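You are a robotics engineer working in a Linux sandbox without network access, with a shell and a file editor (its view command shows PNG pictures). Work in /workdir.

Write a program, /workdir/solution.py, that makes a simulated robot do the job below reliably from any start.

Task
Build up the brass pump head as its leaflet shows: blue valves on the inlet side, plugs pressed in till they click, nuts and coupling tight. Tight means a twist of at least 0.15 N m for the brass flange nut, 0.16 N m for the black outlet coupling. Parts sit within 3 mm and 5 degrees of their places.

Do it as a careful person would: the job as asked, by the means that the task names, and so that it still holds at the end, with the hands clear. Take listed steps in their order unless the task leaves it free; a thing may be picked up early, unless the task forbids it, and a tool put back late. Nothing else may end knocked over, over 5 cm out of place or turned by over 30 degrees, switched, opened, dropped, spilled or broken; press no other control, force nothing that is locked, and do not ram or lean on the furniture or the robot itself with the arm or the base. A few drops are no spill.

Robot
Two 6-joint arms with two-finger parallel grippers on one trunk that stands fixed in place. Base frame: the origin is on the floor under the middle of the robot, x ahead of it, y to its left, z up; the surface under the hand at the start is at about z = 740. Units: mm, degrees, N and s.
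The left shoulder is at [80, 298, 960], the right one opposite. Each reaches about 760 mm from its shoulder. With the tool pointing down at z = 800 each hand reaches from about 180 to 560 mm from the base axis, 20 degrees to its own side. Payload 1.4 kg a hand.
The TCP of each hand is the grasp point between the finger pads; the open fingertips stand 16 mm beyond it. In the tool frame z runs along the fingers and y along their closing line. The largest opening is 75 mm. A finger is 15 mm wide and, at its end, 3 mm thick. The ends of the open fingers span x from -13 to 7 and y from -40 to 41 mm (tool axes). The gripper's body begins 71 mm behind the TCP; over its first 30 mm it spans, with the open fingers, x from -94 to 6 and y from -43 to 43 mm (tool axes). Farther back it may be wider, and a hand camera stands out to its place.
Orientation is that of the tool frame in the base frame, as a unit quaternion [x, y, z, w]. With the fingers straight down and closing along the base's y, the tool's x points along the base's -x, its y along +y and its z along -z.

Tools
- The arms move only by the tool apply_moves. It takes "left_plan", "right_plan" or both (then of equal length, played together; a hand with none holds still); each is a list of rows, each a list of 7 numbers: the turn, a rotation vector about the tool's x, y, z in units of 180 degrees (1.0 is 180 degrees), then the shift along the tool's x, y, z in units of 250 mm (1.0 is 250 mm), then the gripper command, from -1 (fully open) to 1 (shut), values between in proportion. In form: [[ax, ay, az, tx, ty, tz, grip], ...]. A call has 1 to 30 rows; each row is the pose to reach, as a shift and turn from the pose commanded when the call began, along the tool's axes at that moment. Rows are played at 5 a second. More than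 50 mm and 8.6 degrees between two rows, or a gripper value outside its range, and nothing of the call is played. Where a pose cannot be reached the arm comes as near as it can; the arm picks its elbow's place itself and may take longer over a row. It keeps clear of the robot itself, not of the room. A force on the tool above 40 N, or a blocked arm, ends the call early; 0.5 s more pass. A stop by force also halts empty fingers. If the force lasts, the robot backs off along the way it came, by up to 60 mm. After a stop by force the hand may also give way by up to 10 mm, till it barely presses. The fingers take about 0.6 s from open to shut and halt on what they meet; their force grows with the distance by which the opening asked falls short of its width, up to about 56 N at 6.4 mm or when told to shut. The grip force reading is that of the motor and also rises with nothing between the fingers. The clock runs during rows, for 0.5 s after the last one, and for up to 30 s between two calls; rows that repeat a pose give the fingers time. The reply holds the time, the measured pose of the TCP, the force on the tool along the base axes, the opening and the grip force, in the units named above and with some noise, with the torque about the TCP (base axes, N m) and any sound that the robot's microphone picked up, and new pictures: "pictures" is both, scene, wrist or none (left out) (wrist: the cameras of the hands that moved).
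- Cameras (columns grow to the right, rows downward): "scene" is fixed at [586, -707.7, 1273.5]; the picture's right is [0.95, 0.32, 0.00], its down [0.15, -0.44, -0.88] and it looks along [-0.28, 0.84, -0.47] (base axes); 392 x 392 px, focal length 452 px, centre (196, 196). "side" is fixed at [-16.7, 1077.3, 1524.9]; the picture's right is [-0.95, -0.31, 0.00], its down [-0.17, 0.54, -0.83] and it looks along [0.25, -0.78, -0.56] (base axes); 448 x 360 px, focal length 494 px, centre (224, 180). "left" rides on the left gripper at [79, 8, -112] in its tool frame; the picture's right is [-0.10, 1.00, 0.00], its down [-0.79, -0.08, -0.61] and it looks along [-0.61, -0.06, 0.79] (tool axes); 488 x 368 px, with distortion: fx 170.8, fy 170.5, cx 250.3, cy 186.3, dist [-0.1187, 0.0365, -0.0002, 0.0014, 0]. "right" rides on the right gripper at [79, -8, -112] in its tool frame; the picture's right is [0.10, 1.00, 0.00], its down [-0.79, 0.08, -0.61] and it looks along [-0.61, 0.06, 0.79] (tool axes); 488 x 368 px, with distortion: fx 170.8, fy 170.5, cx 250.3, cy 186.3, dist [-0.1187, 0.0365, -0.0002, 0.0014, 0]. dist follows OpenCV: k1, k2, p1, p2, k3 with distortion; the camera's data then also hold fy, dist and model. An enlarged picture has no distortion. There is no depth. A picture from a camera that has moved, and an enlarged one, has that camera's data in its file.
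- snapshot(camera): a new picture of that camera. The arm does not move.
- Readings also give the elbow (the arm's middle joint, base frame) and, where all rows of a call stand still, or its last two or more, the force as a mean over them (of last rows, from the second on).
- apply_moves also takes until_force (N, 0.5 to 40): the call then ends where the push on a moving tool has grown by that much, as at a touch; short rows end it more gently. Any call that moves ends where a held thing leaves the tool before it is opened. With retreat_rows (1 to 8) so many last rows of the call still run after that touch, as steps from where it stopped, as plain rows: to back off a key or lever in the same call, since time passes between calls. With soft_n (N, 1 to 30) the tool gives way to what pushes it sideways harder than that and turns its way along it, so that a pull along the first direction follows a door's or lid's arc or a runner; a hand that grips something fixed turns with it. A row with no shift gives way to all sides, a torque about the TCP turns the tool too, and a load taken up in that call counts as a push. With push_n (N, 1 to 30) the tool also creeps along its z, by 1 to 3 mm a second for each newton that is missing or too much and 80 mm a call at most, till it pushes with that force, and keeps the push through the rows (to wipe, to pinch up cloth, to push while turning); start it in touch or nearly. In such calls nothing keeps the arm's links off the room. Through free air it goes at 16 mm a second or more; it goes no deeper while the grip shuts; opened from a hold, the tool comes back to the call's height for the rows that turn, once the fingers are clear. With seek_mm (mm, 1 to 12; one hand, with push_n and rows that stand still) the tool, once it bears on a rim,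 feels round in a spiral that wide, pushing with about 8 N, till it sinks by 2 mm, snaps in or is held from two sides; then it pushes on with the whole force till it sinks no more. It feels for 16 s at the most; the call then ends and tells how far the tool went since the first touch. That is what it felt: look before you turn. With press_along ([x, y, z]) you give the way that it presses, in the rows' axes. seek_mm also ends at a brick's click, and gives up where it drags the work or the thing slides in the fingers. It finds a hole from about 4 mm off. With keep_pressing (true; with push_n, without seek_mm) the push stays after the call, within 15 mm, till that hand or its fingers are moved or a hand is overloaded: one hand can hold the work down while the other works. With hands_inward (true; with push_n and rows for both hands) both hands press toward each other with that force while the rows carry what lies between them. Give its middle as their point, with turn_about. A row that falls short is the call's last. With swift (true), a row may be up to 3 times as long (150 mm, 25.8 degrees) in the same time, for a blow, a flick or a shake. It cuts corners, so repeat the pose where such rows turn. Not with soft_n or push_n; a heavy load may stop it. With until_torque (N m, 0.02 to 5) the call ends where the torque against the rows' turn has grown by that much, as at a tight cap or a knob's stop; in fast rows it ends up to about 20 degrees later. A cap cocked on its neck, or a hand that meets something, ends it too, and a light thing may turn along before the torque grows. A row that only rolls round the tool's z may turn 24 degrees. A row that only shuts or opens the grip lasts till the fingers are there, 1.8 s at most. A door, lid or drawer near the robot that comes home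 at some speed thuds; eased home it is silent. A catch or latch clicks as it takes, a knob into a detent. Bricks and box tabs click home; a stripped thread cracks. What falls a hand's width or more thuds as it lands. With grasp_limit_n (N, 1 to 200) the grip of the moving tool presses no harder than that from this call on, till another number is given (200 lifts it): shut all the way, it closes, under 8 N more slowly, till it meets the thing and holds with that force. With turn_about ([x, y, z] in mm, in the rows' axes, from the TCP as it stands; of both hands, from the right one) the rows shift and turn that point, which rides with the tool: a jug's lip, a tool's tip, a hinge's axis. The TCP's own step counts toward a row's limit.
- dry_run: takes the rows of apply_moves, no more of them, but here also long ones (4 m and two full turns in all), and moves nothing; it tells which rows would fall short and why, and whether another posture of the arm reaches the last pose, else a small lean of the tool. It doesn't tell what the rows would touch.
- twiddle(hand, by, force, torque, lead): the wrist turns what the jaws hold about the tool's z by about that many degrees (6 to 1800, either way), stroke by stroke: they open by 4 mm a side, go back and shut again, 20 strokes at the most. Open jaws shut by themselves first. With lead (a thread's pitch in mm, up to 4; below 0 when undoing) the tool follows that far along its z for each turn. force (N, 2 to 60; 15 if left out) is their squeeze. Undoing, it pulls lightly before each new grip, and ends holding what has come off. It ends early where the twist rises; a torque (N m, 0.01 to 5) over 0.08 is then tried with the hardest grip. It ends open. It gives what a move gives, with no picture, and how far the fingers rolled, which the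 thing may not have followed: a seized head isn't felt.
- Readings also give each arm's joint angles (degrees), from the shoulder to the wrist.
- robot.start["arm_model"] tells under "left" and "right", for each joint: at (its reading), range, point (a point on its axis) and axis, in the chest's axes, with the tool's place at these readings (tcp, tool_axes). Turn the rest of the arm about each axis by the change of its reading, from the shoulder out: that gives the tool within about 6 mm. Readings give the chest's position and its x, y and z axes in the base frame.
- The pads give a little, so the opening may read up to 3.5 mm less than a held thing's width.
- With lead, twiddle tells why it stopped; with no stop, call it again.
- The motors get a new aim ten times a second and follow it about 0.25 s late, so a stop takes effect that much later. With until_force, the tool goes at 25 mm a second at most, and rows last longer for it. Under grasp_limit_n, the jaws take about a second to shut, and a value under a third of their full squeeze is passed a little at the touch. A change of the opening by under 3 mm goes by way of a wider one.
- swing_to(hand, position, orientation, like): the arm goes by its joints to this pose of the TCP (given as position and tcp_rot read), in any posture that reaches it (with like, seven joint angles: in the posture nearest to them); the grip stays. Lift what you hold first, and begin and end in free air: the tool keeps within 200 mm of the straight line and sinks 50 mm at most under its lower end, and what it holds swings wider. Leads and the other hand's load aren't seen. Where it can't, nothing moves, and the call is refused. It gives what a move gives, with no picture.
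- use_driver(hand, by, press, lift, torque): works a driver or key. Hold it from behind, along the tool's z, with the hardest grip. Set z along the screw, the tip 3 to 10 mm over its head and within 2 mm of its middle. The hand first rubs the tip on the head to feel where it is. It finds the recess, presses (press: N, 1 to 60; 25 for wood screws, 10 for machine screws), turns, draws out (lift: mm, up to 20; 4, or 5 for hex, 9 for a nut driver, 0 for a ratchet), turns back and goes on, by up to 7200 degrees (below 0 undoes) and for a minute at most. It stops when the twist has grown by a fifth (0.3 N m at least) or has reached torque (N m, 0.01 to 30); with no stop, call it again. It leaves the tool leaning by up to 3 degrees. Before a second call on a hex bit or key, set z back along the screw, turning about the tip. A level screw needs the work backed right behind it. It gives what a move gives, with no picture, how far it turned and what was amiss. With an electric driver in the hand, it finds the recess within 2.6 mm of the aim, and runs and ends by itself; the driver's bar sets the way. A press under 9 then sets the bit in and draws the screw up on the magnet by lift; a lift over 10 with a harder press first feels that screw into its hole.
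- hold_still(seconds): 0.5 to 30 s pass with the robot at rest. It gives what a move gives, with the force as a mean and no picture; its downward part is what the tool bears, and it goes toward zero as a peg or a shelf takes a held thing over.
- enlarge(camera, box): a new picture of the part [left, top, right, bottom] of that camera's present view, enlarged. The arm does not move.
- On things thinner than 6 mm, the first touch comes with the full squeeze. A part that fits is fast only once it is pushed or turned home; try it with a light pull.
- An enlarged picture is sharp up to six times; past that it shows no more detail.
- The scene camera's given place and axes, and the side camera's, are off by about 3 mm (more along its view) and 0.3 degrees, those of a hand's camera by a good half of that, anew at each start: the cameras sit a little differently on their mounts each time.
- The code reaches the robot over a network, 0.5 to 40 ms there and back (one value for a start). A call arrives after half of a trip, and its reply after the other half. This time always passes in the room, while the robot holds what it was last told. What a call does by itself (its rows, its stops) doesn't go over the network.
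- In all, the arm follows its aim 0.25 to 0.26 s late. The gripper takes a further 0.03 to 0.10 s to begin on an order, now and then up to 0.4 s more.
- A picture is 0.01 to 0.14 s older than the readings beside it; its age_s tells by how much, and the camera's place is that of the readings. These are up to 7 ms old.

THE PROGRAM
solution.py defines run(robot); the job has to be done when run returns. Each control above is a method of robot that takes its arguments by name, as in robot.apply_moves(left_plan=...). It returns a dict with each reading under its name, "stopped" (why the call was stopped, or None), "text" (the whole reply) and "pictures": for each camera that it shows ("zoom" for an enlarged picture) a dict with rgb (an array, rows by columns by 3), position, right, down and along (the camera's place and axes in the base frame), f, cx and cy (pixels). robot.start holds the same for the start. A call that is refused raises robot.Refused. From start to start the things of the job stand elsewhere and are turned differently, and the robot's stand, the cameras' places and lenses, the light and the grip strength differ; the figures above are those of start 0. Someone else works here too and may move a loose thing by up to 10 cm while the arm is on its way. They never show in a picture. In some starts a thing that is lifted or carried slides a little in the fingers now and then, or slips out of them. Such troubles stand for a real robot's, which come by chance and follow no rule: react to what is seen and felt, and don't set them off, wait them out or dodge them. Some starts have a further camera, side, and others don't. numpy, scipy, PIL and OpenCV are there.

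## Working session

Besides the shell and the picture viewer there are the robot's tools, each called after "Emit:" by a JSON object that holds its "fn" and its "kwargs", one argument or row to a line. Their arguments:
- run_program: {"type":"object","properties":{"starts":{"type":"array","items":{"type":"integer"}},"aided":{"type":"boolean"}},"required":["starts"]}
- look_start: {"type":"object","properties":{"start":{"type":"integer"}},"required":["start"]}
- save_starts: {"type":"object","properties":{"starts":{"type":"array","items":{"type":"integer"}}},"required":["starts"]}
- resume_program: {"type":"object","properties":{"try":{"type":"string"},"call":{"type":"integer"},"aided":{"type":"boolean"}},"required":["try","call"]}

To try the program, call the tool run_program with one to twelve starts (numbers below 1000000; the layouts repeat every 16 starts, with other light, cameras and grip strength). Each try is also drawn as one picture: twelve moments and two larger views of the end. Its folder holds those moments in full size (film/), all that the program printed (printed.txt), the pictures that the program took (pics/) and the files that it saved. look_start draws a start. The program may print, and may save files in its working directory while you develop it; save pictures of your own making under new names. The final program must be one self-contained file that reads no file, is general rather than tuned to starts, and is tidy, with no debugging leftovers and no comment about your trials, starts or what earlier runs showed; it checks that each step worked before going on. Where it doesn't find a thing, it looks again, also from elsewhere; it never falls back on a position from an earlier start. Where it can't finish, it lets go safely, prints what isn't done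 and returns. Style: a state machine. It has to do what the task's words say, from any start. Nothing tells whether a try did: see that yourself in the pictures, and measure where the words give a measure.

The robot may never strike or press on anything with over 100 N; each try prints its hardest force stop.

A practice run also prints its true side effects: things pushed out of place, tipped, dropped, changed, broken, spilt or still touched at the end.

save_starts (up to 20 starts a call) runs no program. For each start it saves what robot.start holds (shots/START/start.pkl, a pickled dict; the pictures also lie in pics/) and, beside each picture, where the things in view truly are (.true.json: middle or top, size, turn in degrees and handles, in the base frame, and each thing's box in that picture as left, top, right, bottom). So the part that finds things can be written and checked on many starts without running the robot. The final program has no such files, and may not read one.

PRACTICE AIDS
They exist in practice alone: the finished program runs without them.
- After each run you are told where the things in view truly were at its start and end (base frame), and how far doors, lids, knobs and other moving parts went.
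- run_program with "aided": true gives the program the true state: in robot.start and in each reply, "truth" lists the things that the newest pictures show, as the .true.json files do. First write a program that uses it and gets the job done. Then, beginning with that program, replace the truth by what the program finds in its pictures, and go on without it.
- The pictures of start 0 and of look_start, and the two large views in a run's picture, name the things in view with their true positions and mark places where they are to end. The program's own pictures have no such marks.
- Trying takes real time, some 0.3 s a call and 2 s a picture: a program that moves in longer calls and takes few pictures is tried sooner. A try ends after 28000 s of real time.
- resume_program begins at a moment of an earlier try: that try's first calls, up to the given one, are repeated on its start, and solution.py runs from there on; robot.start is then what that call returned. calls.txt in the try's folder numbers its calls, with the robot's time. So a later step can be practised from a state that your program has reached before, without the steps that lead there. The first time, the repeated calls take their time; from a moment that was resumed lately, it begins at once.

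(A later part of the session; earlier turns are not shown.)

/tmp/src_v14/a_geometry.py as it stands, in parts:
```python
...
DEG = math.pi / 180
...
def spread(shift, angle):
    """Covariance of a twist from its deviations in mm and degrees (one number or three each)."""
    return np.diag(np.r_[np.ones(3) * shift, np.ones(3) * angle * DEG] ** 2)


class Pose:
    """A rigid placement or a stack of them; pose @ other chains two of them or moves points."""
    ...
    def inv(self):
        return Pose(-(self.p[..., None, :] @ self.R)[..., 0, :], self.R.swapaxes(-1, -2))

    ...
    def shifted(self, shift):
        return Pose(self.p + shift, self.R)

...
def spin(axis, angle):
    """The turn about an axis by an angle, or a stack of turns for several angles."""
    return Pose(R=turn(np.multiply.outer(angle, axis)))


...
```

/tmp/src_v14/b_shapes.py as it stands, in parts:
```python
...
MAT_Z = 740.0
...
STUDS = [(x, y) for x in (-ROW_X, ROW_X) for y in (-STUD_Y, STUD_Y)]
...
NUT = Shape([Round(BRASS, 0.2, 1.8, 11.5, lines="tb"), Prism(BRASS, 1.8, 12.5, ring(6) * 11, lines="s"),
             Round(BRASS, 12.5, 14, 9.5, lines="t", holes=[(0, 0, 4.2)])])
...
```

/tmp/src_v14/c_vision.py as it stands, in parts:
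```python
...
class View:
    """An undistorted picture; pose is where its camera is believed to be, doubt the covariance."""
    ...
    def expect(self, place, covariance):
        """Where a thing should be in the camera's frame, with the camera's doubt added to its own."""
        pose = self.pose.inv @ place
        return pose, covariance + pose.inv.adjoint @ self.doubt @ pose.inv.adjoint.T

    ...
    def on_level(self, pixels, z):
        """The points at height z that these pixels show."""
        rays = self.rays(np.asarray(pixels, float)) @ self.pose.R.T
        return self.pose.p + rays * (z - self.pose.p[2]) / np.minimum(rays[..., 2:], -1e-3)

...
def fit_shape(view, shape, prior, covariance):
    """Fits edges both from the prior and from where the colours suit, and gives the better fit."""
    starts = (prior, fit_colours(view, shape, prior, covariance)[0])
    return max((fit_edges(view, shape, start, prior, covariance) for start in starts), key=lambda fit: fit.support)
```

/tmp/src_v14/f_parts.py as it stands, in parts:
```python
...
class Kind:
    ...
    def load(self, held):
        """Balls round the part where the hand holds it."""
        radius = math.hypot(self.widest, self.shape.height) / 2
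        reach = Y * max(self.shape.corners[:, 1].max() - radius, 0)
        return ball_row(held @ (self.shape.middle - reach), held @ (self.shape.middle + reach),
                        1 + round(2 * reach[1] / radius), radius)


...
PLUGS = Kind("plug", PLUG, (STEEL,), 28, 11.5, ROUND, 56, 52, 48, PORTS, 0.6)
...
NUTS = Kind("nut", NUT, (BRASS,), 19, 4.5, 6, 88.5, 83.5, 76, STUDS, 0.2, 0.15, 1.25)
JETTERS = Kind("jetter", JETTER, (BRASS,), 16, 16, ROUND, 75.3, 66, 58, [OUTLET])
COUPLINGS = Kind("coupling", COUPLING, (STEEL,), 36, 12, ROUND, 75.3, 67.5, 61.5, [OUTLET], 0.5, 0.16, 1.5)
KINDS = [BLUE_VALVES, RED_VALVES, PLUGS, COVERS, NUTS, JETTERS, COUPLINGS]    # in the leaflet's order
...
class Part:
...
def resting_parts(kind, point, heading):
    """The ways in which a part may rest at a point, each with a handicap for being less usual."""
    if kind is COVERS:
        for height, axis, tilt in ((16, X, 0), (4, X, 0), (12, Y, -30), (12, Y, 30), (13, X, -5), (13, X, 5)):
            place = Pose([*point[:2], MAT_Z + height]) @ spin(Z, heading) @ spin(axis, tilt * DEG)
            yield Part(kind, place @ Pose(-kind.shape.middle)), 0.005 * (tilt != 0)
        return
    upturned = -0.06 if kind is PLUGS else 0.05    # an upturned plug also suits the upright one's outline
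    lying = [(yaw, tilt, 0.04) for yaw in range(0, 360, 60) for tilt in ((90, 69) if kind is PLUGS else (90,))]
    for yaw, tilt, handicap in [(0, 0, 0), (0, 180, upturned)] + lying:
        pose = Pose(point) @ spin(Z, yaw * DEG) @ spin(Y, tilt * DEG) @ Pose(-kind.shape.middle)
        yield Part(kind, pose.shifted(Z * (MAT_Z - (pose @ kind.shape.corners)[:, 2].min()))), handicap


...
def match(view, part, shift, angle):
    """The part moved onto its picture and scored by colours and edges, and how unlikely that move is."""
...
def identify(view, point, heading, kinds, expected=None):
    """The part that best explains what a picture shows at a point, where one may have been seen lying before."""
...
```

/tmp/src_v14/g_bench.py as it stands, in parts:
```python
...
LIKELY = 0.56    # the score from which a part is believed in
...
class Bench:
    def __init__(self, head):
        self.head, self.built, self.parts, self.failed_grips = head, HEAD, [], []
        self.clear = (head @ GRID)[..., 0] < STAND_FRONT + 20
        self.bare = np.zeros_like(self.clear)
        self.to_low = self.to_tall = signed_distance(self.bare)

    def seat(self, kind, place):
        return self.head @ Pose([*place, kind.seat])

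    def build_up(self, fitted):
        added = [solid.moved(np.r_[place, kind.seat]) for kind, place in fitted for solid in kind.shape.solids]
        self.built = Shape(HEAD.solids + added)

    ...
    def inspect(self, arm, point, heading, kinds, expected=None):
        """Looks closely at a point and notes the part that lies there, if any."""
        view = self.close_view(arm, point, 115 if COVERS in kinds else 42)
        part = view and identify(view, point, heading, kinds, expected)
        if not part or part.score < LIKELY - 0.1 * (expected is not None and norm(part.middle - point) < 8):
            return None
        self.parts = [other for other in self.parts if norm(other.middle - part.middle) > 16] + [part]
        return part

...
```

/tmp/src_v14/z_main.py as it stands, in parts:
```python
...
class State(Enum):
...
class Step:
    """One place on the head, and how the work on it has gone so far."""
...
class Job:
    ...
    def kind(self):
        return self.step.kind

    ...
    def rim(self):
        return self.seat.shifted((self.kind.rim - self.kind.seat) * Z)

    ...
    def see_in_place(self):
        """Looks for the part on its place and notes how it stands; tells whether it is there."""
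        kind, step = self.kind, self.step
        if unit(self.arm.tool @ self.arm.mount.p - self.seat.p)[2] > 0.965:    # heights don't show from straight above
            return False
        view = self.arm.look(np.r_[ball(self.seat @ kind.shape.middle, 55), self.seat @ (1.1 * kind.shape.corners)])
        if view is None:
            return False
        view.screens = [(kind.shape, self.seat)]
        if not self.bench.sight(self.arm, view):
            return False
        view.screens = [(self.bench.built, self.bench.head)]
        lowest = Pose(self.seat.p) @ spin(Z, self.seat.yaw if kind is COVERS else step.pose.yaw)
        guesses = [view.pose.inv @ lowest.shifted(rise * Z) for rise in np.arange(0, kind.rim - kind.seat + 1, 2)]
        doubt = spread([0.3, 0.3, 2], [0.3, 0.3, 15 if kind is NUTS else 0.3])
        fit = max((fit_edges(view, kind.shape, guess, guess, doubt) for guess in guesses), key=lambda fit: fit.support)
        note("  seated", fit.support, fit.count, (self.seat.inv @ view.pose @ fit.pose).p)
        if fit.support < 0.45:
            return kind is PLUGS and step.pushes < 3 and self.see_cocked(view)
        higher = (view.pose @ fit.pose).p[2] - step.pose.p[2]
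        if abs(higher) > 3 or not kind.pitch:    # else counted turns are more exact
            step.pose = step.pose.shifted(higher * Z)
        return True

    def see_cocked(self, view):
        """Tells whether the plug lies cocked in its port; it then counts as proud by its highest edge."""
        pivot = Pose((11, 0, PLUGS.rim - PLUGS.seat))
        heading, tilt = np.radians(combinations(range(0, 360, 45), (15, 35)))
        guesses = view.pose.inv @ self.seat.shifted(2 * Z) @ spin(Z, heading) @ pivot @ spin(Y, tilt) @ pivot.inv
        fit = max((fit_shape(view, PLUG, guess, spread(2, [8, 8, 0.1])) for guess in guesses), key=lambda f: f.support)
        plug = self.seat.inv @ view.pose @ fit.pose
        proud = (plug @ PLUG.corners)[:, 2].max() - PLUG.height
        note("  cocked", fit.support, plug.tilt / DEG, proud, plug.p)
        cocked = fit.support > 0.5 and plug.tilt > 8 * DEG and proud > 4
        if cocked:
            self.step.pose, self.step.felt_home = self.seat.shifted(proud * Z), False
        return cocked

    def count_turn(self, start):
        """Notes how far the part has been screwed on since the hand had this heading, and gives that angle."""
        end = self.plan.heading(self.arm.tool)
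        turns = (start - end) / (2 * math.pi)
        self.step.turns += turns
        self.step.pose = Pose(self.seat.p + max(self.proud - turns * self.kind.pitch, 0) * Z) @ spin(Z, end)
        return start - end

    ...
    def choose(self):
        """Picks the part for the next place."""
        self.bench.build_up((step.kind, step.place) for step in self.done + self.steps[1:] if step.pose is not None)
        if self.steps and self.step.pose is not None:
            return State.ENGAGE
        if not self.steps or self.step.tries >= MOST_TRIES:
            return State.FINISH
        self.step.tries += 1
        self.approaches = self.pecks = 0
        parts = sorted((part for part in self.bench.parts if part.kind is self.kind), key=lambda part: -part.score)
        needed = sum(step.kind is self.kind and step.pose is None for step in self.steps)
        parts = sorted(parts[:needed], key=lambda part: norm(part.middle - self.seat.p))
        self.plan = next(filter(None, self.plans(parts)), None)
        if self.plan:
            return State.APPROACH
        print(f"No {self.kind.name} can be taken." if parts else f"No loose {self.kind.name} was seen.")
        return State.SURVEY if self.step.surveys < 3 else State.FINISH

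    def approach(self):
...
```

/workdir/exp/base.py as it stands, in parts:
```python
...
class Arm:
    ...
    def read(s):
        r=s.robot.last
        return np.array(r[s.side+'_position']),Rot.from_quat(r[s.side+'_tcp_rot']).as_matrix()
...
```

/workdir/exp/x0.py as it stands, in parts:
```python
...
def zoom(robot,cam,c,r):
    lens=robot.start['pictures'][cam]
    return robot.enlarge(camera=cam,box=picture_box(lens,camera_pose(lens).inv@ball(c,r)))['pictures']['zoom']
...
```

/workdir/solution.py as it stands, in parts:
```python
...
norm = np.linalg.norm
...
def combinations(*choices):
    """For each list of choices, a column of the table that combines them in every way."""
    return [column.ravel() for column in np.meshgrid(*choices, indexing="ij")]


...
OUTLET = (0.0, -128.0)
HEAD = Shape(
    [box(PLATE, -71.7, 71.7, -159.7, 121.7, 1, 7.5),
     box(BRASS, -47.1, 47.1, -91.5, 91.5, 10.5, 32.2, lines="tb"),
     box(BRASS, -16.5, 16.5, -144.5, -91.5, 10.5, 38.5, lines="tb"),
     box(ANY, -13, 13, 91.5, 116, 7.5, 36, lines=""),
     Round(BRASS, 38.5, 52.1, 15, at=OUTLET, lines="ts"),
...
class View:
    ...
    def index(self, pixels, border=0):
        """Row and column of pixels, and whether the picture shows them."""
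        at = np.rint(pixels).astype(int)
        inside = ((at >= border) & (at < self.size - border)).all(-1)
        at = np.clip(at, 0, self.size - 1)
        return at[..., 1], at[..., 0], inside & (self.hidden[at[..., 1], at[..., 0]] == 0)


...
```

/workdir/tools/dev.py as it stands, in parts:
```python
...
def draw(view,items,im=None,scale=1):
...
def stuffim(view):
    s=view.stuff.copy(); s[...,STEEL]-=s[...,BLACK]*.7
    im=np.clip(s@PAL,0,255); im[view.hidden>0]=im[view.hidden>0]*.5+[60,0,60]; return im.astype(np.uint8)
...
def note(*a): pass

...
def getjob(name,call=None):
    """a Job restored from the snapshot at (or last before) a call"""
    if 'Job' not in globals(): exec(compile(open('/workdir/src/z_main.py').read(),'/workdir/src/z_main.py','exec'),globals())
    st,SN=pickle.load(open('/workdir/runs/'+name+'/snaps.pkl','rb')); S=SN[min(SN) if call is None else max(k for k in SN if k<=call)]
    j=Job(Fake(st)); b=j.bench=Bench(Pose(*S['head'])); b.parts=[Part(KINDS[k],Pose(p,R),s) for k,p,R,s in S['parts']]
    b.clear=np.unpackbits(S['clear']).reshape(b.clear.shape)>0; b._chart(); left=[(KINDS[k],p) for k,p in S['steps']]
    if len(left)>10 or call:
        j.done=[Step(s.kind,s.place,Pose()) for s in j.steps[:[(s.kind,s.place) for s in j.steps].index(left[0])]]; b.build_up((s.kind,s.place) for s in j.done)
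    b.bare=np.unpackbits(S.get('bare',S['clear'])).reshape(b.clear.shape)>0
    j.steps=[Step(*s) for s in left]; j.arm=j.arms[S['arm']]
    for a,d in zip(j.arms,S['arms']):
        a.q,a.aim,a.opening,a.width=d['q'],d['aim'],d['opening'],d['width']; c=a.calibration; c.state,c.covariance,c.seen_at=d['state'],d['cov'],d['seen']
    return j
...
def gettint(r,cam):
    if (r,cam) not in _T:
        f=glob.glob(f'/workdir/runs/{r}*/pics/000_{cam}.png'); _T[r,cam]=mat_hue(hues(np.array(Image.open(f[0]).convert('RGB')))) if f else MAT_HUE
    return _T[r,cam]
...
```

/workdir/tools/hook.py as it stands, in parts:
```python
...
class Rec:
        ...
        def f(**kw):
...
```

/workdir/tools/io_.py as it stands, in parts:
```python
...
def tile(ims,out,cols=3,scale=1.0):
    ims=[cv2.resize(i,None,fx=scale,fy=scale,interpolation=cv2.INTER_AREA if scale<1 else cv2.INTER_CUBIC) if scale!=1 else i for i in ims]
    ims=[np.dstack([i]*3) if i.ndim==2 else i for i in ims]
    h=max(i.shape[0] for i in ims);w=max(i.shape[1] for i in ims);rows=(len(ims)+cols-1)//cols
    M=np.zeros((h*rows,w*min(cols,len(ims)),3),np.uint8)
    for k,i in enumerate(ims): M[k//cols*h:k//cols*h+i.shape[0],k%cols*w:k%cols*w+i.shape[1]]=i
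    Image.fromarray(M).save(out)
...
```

View /workdir/view/r2.png

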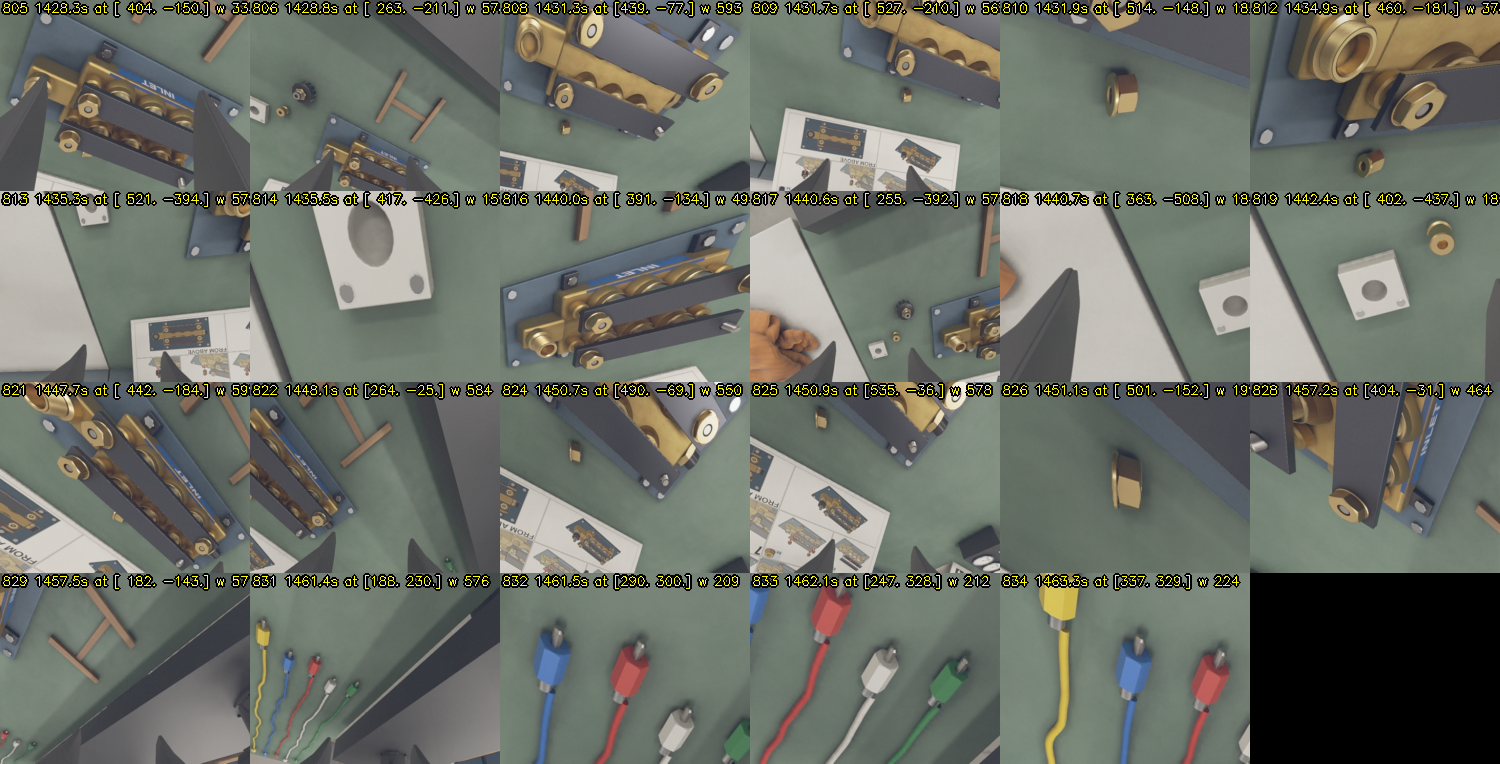

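```bash
cd /workdir; grep -n "^NUT\|^COUPLING" -A3 src/b_shapes.py; cat > /tmp/t9.py <<'E'
from dev import *
r='053_start253'; d='runs/'+r; calls=[l.split() for l in open(d+'/calls.txt') if l[0].isdigit()]
E=[int(c[0]) for c in calls if c[3]=='enlarge']; fs=dict(zip(E,sorted(glob.glob(d+'/pics/*zoom.png'),key=lambda f:int(os.path.basename(f).split('_')[0]))))
head=Pose([405,-117.6,MAT_Z]); b=Bench(head); b.build_up([(k,p) for k in KINDS[:4] for p in k.places]+[(NUTS,p) for p in STUDS[:3]])
hn,n,cam=[(808,810,'right'),(824,826,'right')][int(sys.argv[1])]
v=View(load(fs[hn]),gettint(r,cam),None,spread(6,3)); f=max((fit_shape(v,b.built,*v.expect(head,spread([4,4,.5],[.1,.1,1]))) for _ in range(2)),key=lambda f:f.support)
v=View(load(fs[n]),gettint(r,cam),head@f.pose.inv); pt=v.on_level(v.size/2,MAT_Z+11); print(n,f.support,pt); items=[]
p=identify(v,pt,0,[NUTS,JETTERS]); print(' now',p.kind.name,round(p.score,2),round(p.pose.tilt/DEG)); ims=[draw(v,[(p.kind.shape,v.pose.inv@p.pose,(255,0,255))])]
for tilt in (90,104):
  for roll in (0,30):
    R=[]
    for yaw in range(0,360,30):
        pose=Pose(pt)@spin(Z,yaw*DEG)@spin(Y,tilt*DEG)@spin(Z,roll*DEG)@Pose(-NUT.middle); g=Part(NUTS,pose.shifted(Z*(MAT_Z-(pose@NUT.corners)[:,2].min())))
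        R.append((match(v,g,6,25)[0],yaw))
    R.sort(key=lambda x:-x[0].score); print('  ',tilt,roll,[(y,round(float(p.score),2),round(p.pose.tilt/DEG),round(p.heading/DEG)) for p,y in R[:4]])
    ims.append(draw(v,[(NUT,v.pose.inv@R[0][0].pose,(0,255,255))]))
ims.append(stuffim(v)); h,w=ims[0].shape[:2]
tile([i[h//2-80:h//2+80,w//2-70:w//2+70] for i in ims],f'/tmp/n{sys.argv[1]}.png',6,1.4)
E
time (./py /tmp/t9.py 0 & ./py /tmp/t9.py 1; wait); ./py -c "
from dev import *
tile([np.array(Image.open(f'/tmp/n{k}.png')) for k in (0,1)],'view/r1.png',1)"
```

```text
181:NUT = Shape([Round(BRASS, 0.2, 1.8, 11.5, lines="tb"), Prism(BRASS, 1.8, 12.5, ring(6) * 11, lines="s"),
182-             Round(BRASS, 12.5, 14, 9.5, lines="t", holes=[(0, 0, 4.2)])])
183-JETTER = Shape([Round(BRASS, 0, 4, 4.5, 7.9, lines="b"), Round(ANY, 4, 7, 7.9, lines=""),
184-                Round(BRASS, 7, 8.8, 7.9, lines="t"), Round(BRASS, 8.8, 13, 6.3, lines=""),
--
187:COUPLING = Shape([Round(BLACK, 0, 26, 18.2), Round(BRASS, 26, 33, 8, lines=""),
188-                  Round(ANY, 33, 49, 5.8, lines="ts"),
189-                  Round(STEEL, 49, 50, 5.8, 5, lines="", holes=[(0, 0, 2.7)])])
190-COVER = Shape([box(BLACK, -15, 15, -90, 90, 0, 8, holes=[(0, y, 5) for y in (-STUD_Y, STUD_Y)])])
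810 0.6796297369809143 [ 499.61 -148.53  751.  ]
 now nut 0.44 84
   90 0 [(90, 0.5, 96, 109), (150, 0.45, 85, 116), (60, 0.44, 84, 116), (270, 0.37, 97, -64)]
   90 30 [(120, 0.5, 96, 108), (90, 0.49, 96, 110), (60, 0.44, 83, 116), (240, 0.38, 89, -73)]
   104 0 [(60, 0.51, 96, 108), (90, 0.5, 99, 108), (30, 0.41, 83, 113), (270, 0.36, 99, -63)]
   104 30 [(30, 0.49, 100, 108), (90, 0.47, 96, 112), (60, 0.4, 84, 114), (330, 0.32, 104, -55)]
826 0.6877608281663683 [ 497.57 -152.98  751.  ]
 now nut 0.5 101
   90 0 [(120, 0.5, 101, 108), (90, 0.48, 101, 107), (150, 0.48, 103, 108), (300, 0.44, 81, -71)]
   90 30 [(150, 0.52, 102, 108), (120, 0.51, 101, 108), (300, 0.43, 79, -71), (330, 0.42, 80, -73)]
   104 0 [(90, 0.5, 101, 108), (30, 0.5, 101, 108), (60, 0.49, 105, 107), (120, 0.46, 102, 108)]
   104 30 [(60, 0.51, 101, 108), (30, 0.51, 102, 108), (150, 0.5, 105, 108), (90, 0.49, 105, 107)]
real	0m6.347s
user	0m11.839s
sys	0m0.349s
```

View /workdir/view/r1.png

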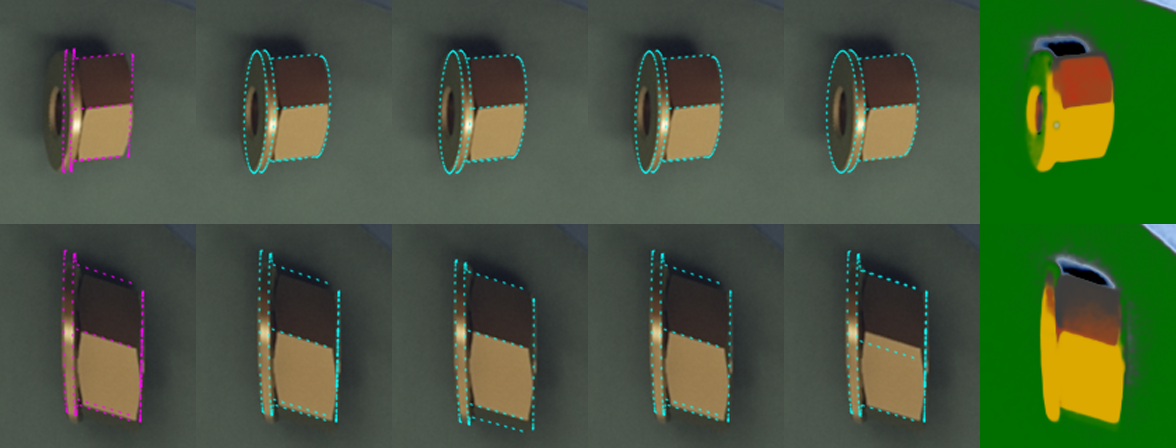

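```bash
cd /workdir; python3 - <<'E'
def sub(f,a,b):
    s=open(f).read(); assert s.count(a)==1,(f,a,s.count(a)); open(f,'w').write(s.replace(a,b))
sub('src/f_parts.py','''    lying = [(yaw, tilt, 0.04) for yaw in range(0, 360, 60) for tilt in ((90, 69) if kind is PLUGS else (90,))]
''','''    lying = [(yaw, tilt, 0.04) for yaw in range(0, 360, 60) for tilt in ((90, 69) if kind is PLUGS else (90,))]
    lying += [(yaw, 100, 0.04) for yaw in range(30, 360, 60) if kind is NUTS]    # propped on its flange
''')
sub('src/g_bench.py','''        self.head, self.built, self.parts, self.failed_grips = head, HEAD, [], []
''','''        self.head, self.built, self.parts, self.failed_grips = head, HEAD, [], []
        self.missing = None    # the kind of which a part has got lost
''')
sub('src/g_bench.py','''        if not part or part.score < LIKELY - 0.1 * (expected is not None and norm(part.middle - point) < 8):
            return None
''','''        if not part:
            return None
        dull = part.lying and part.kind is self.missing is NUTS    # its flats then mirror the things around
        if part.score < LIKELY - 0.09 * dull - 0.1 * (expected is not None and norm(part.middle - point) < 8):
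            return None
''')
sub('src/z_main.py','''was seen.")
        return State.SURVEY if''','''was seen.")
        self.bench.missing = self.kind
        return State.SURVEY if''')
s=open('src/z_main.py').read(); a=s.index('    def see_cocked'); b=s.index('    def count_turn')
s=s[:a]+'''    def see_cocked(self, view):
        """Tells whether the part sits cocked on the rim of its place; it then counts as proud by its highest edge."""
        step, shape, pivot = self.step, self.kind.shape, Pose((11, 0, 8))
        heading, tilt = np.radians(combinations(range(0, 360, 45), (15, 35)))
        guesses = view.pose.inv @ self.rim.shifted(-6 * Z) @ spin(Z, heading) @ pivot @ spin(Y, tilt) @ pivot.inv
        fit = max((fit_shape(view, shape, guess, spread(2, [8, 8, 0.1])) for guess in guesses), key=lambda f: f.support)
        part = self.seat.inv @ view.pose @ fit.pose
        proud = (part @ shape.corners)[:, 2].max() - shape.height
        note("  cocked", fit.support, part.tilt / DEG, proud, part.p)
        cocked = fit.support > 0.5 and part.tilt > 8 * DEG and proud > 4
        if cocked:
            step.pose, step.felt_home, step.turns = self.seat.shifted(proud * Z), False, 0.0
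        return cocked

'''+s[b:]
s=s.replace('return kind is PLUGS and step.pushes < 3','return kind in (PLUGS, COUPLINGS) and step.pushes < 3'); open('src/z_main.py','w').write(s)
E
cat > /tmp/t10.py <<'E'
from dev import *
import dev; dev.note=print
def pics(r):
    d='runs/'+r; calls=[l.split() for l in open(d+'/calls.txt') if l[0].isdigit()]
    return dict(zip([int(c[0]) for c in calls if c[3]=='enlarge'],sorted(glob.glob(d+'/pics/*zoom.png'),key=lambda f:int(os.path.basename(f).split('_')[0]))))
def cal(r,n,cam,b):
    v=View(load(pics(r)[n]),gettint(r,cam),None,spread(6,3)); f=fit_shape(v,b.built,*v.expect(b.head,spread([4,4,.5],[.1,.1,1]))); v.pose=b.head@f.pose.inv; print(n,'head',round(f.support,2)); return v
if sys.argv[1]=='0':
    j=getjob('051_start210',107); b=j.bench=Bench(Pose([405,32.7,MAT_Z])); b.build_up([(k,p) for k in KINDS[:6] for p in k.places])
    for n in (1243,1249,1251,1253):
        j.steps=[Step(COUPLINGS,OUTLET)]; v=cal('053_start254',n,'left',b); v.screens=[(b.built,b.head)]; print(j.see_cocked(v))
else:
    r='053_start253'; b=Bench(Pose([405,-117.6,MAT_Z])); b.build_up([(k,p) for k in KINDS[:4] for p in k.places]+[(NUTS,p) for p in STUDS[:3]]); b.missing=NUTS
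    for hn,n in((808,810),(824,826)):
        v=View(load(pics(r)[n]),gettint(r,'right'),cal(r,hn,'right',b).pose); b.close_view=lambda *a:v
        p=b.inspect(None,v.on_level(v.size/2,751),0,[NUTS,JETTERS]); print(n,p and (p.kind.name,p.score,p.lying))
E
(./py /tmp/t10.py 0 & ./py /tmp/t10.py 1; wait); python3 tools/build.py final && python3 /tmp/tidy.py
for d in runs/053_*; do echo $d $(stat -c %y $d/solution.py $d/pics/000_scene.png $(ls -t $d/pics/*zoom.png | head -1) $d/film.png | cut -c12-19); done
```

```text
808 head 0.68
810 ('nut', np.float64(0.48746889041376895), True)
824 head 0.69
826 ('nut', np.float64(0.5033596776588968), True)
1243 head 0.5
  cocked 0.5475819529411206 0.4652038406094964 16.870841933212404 [-0.42 -0.06 16.83]
False
1249 head 0.56
  cocked 0.6494185229144313 27.91177887218529 3.707184009211609 [1.2  0.43 7.2 ]
False
1251 head 0.55
  cocked 0.5988392168252217 27.70907103207415 4.099376983359505 [0.78 0.63 7.51]
True
1253 head 0.54
  cocked 0.5921642389989843 26.56599559967979 3.9447223870448695 [1.14 0.29 6.99]
False
built ['final'] 2283
unused ['_', 'run']
edges {'eye'}
long []
[]
runs/053_start244 18:24:56 00:00:00 00:00:00 00:00:00
runs/053_start245 18:23:52 00:00:00 00:00:00 00:00:00
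runs/053_start246 18:23:52 00:00:00 00:00:00 00:00:00
runs/053_start247 18:23:54 00:00:00 00:00:00 00:00:00
runs/053_start248 18:23:52 00:00:00 00:00:00 00:00:00
runs/053_start249 18:24:59 00:00:00 00:00:00 00:00:00
runs/053_start250 18:25:00 00:00:00 00:00:00 00:00:00
runs/053_start251 18:24:26 00:00:00 00:00:00 00:00:00
runs/053_start252 18:25:00 00:00:00 00:00:00 00:00:00
runs/053_start253 18:24:23 00:00:00 00:00:00 00:00:00
runs/053_start254 18:24:24 00:00:00 00:00:00 00:00:00
runs/053_start255 18:24:27 00:00:00 00:00:00 00:00:00
```

```bash
cd /workdir; sed -i 's/        proud = (part @ shape.corners)\[:, 2\].max() - shape.height/        proud = max(part.p[2], (part @ shape.corners)[:, 2].max() - shape.height)/' src/z_main.py; grep -n "proud = max" src/z_main.py; python3 tools/build.py final && python3 /tmp/tidy.py && ./py -c "
import runpy; runpy.run_path('/workdir/solution.py'); print('loads')"; cp solution.py /tmp/final_v15.py; for d in runs/040_* runs/046_* runs/053_*; do s=${d##*start}; echo $((s%16)) $(tail -1 $d/calls.txt | cut -d' ' -f2); done | sort -n | awk '{a[$1]=a[$1]" "int($2)} END{for(k=0;k<16;k++)print k":"a[k]}'
```

```text
237:        proud = max(part.p[2], (part @ shape.corners)[:, 2].max() - shape.height)
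built ['final'] 2283
unused ['_', 'run']
edges {'eye'}
long []
[]
loads
0: 1933 1997
1: 2056 2084
2: 2052 297
3: 3388
4: 2228 2270
5: 2127 2164
6: 1874 3266
7: 2137 2852
8: 2353
9: 1843 2178
10: 1941 2146
11: 1965 2087
12: 1936 1994 2257 2404
13: 1669 2047 2051
14: 2209 2350 2456 611
15: 1894 1968 2074
```

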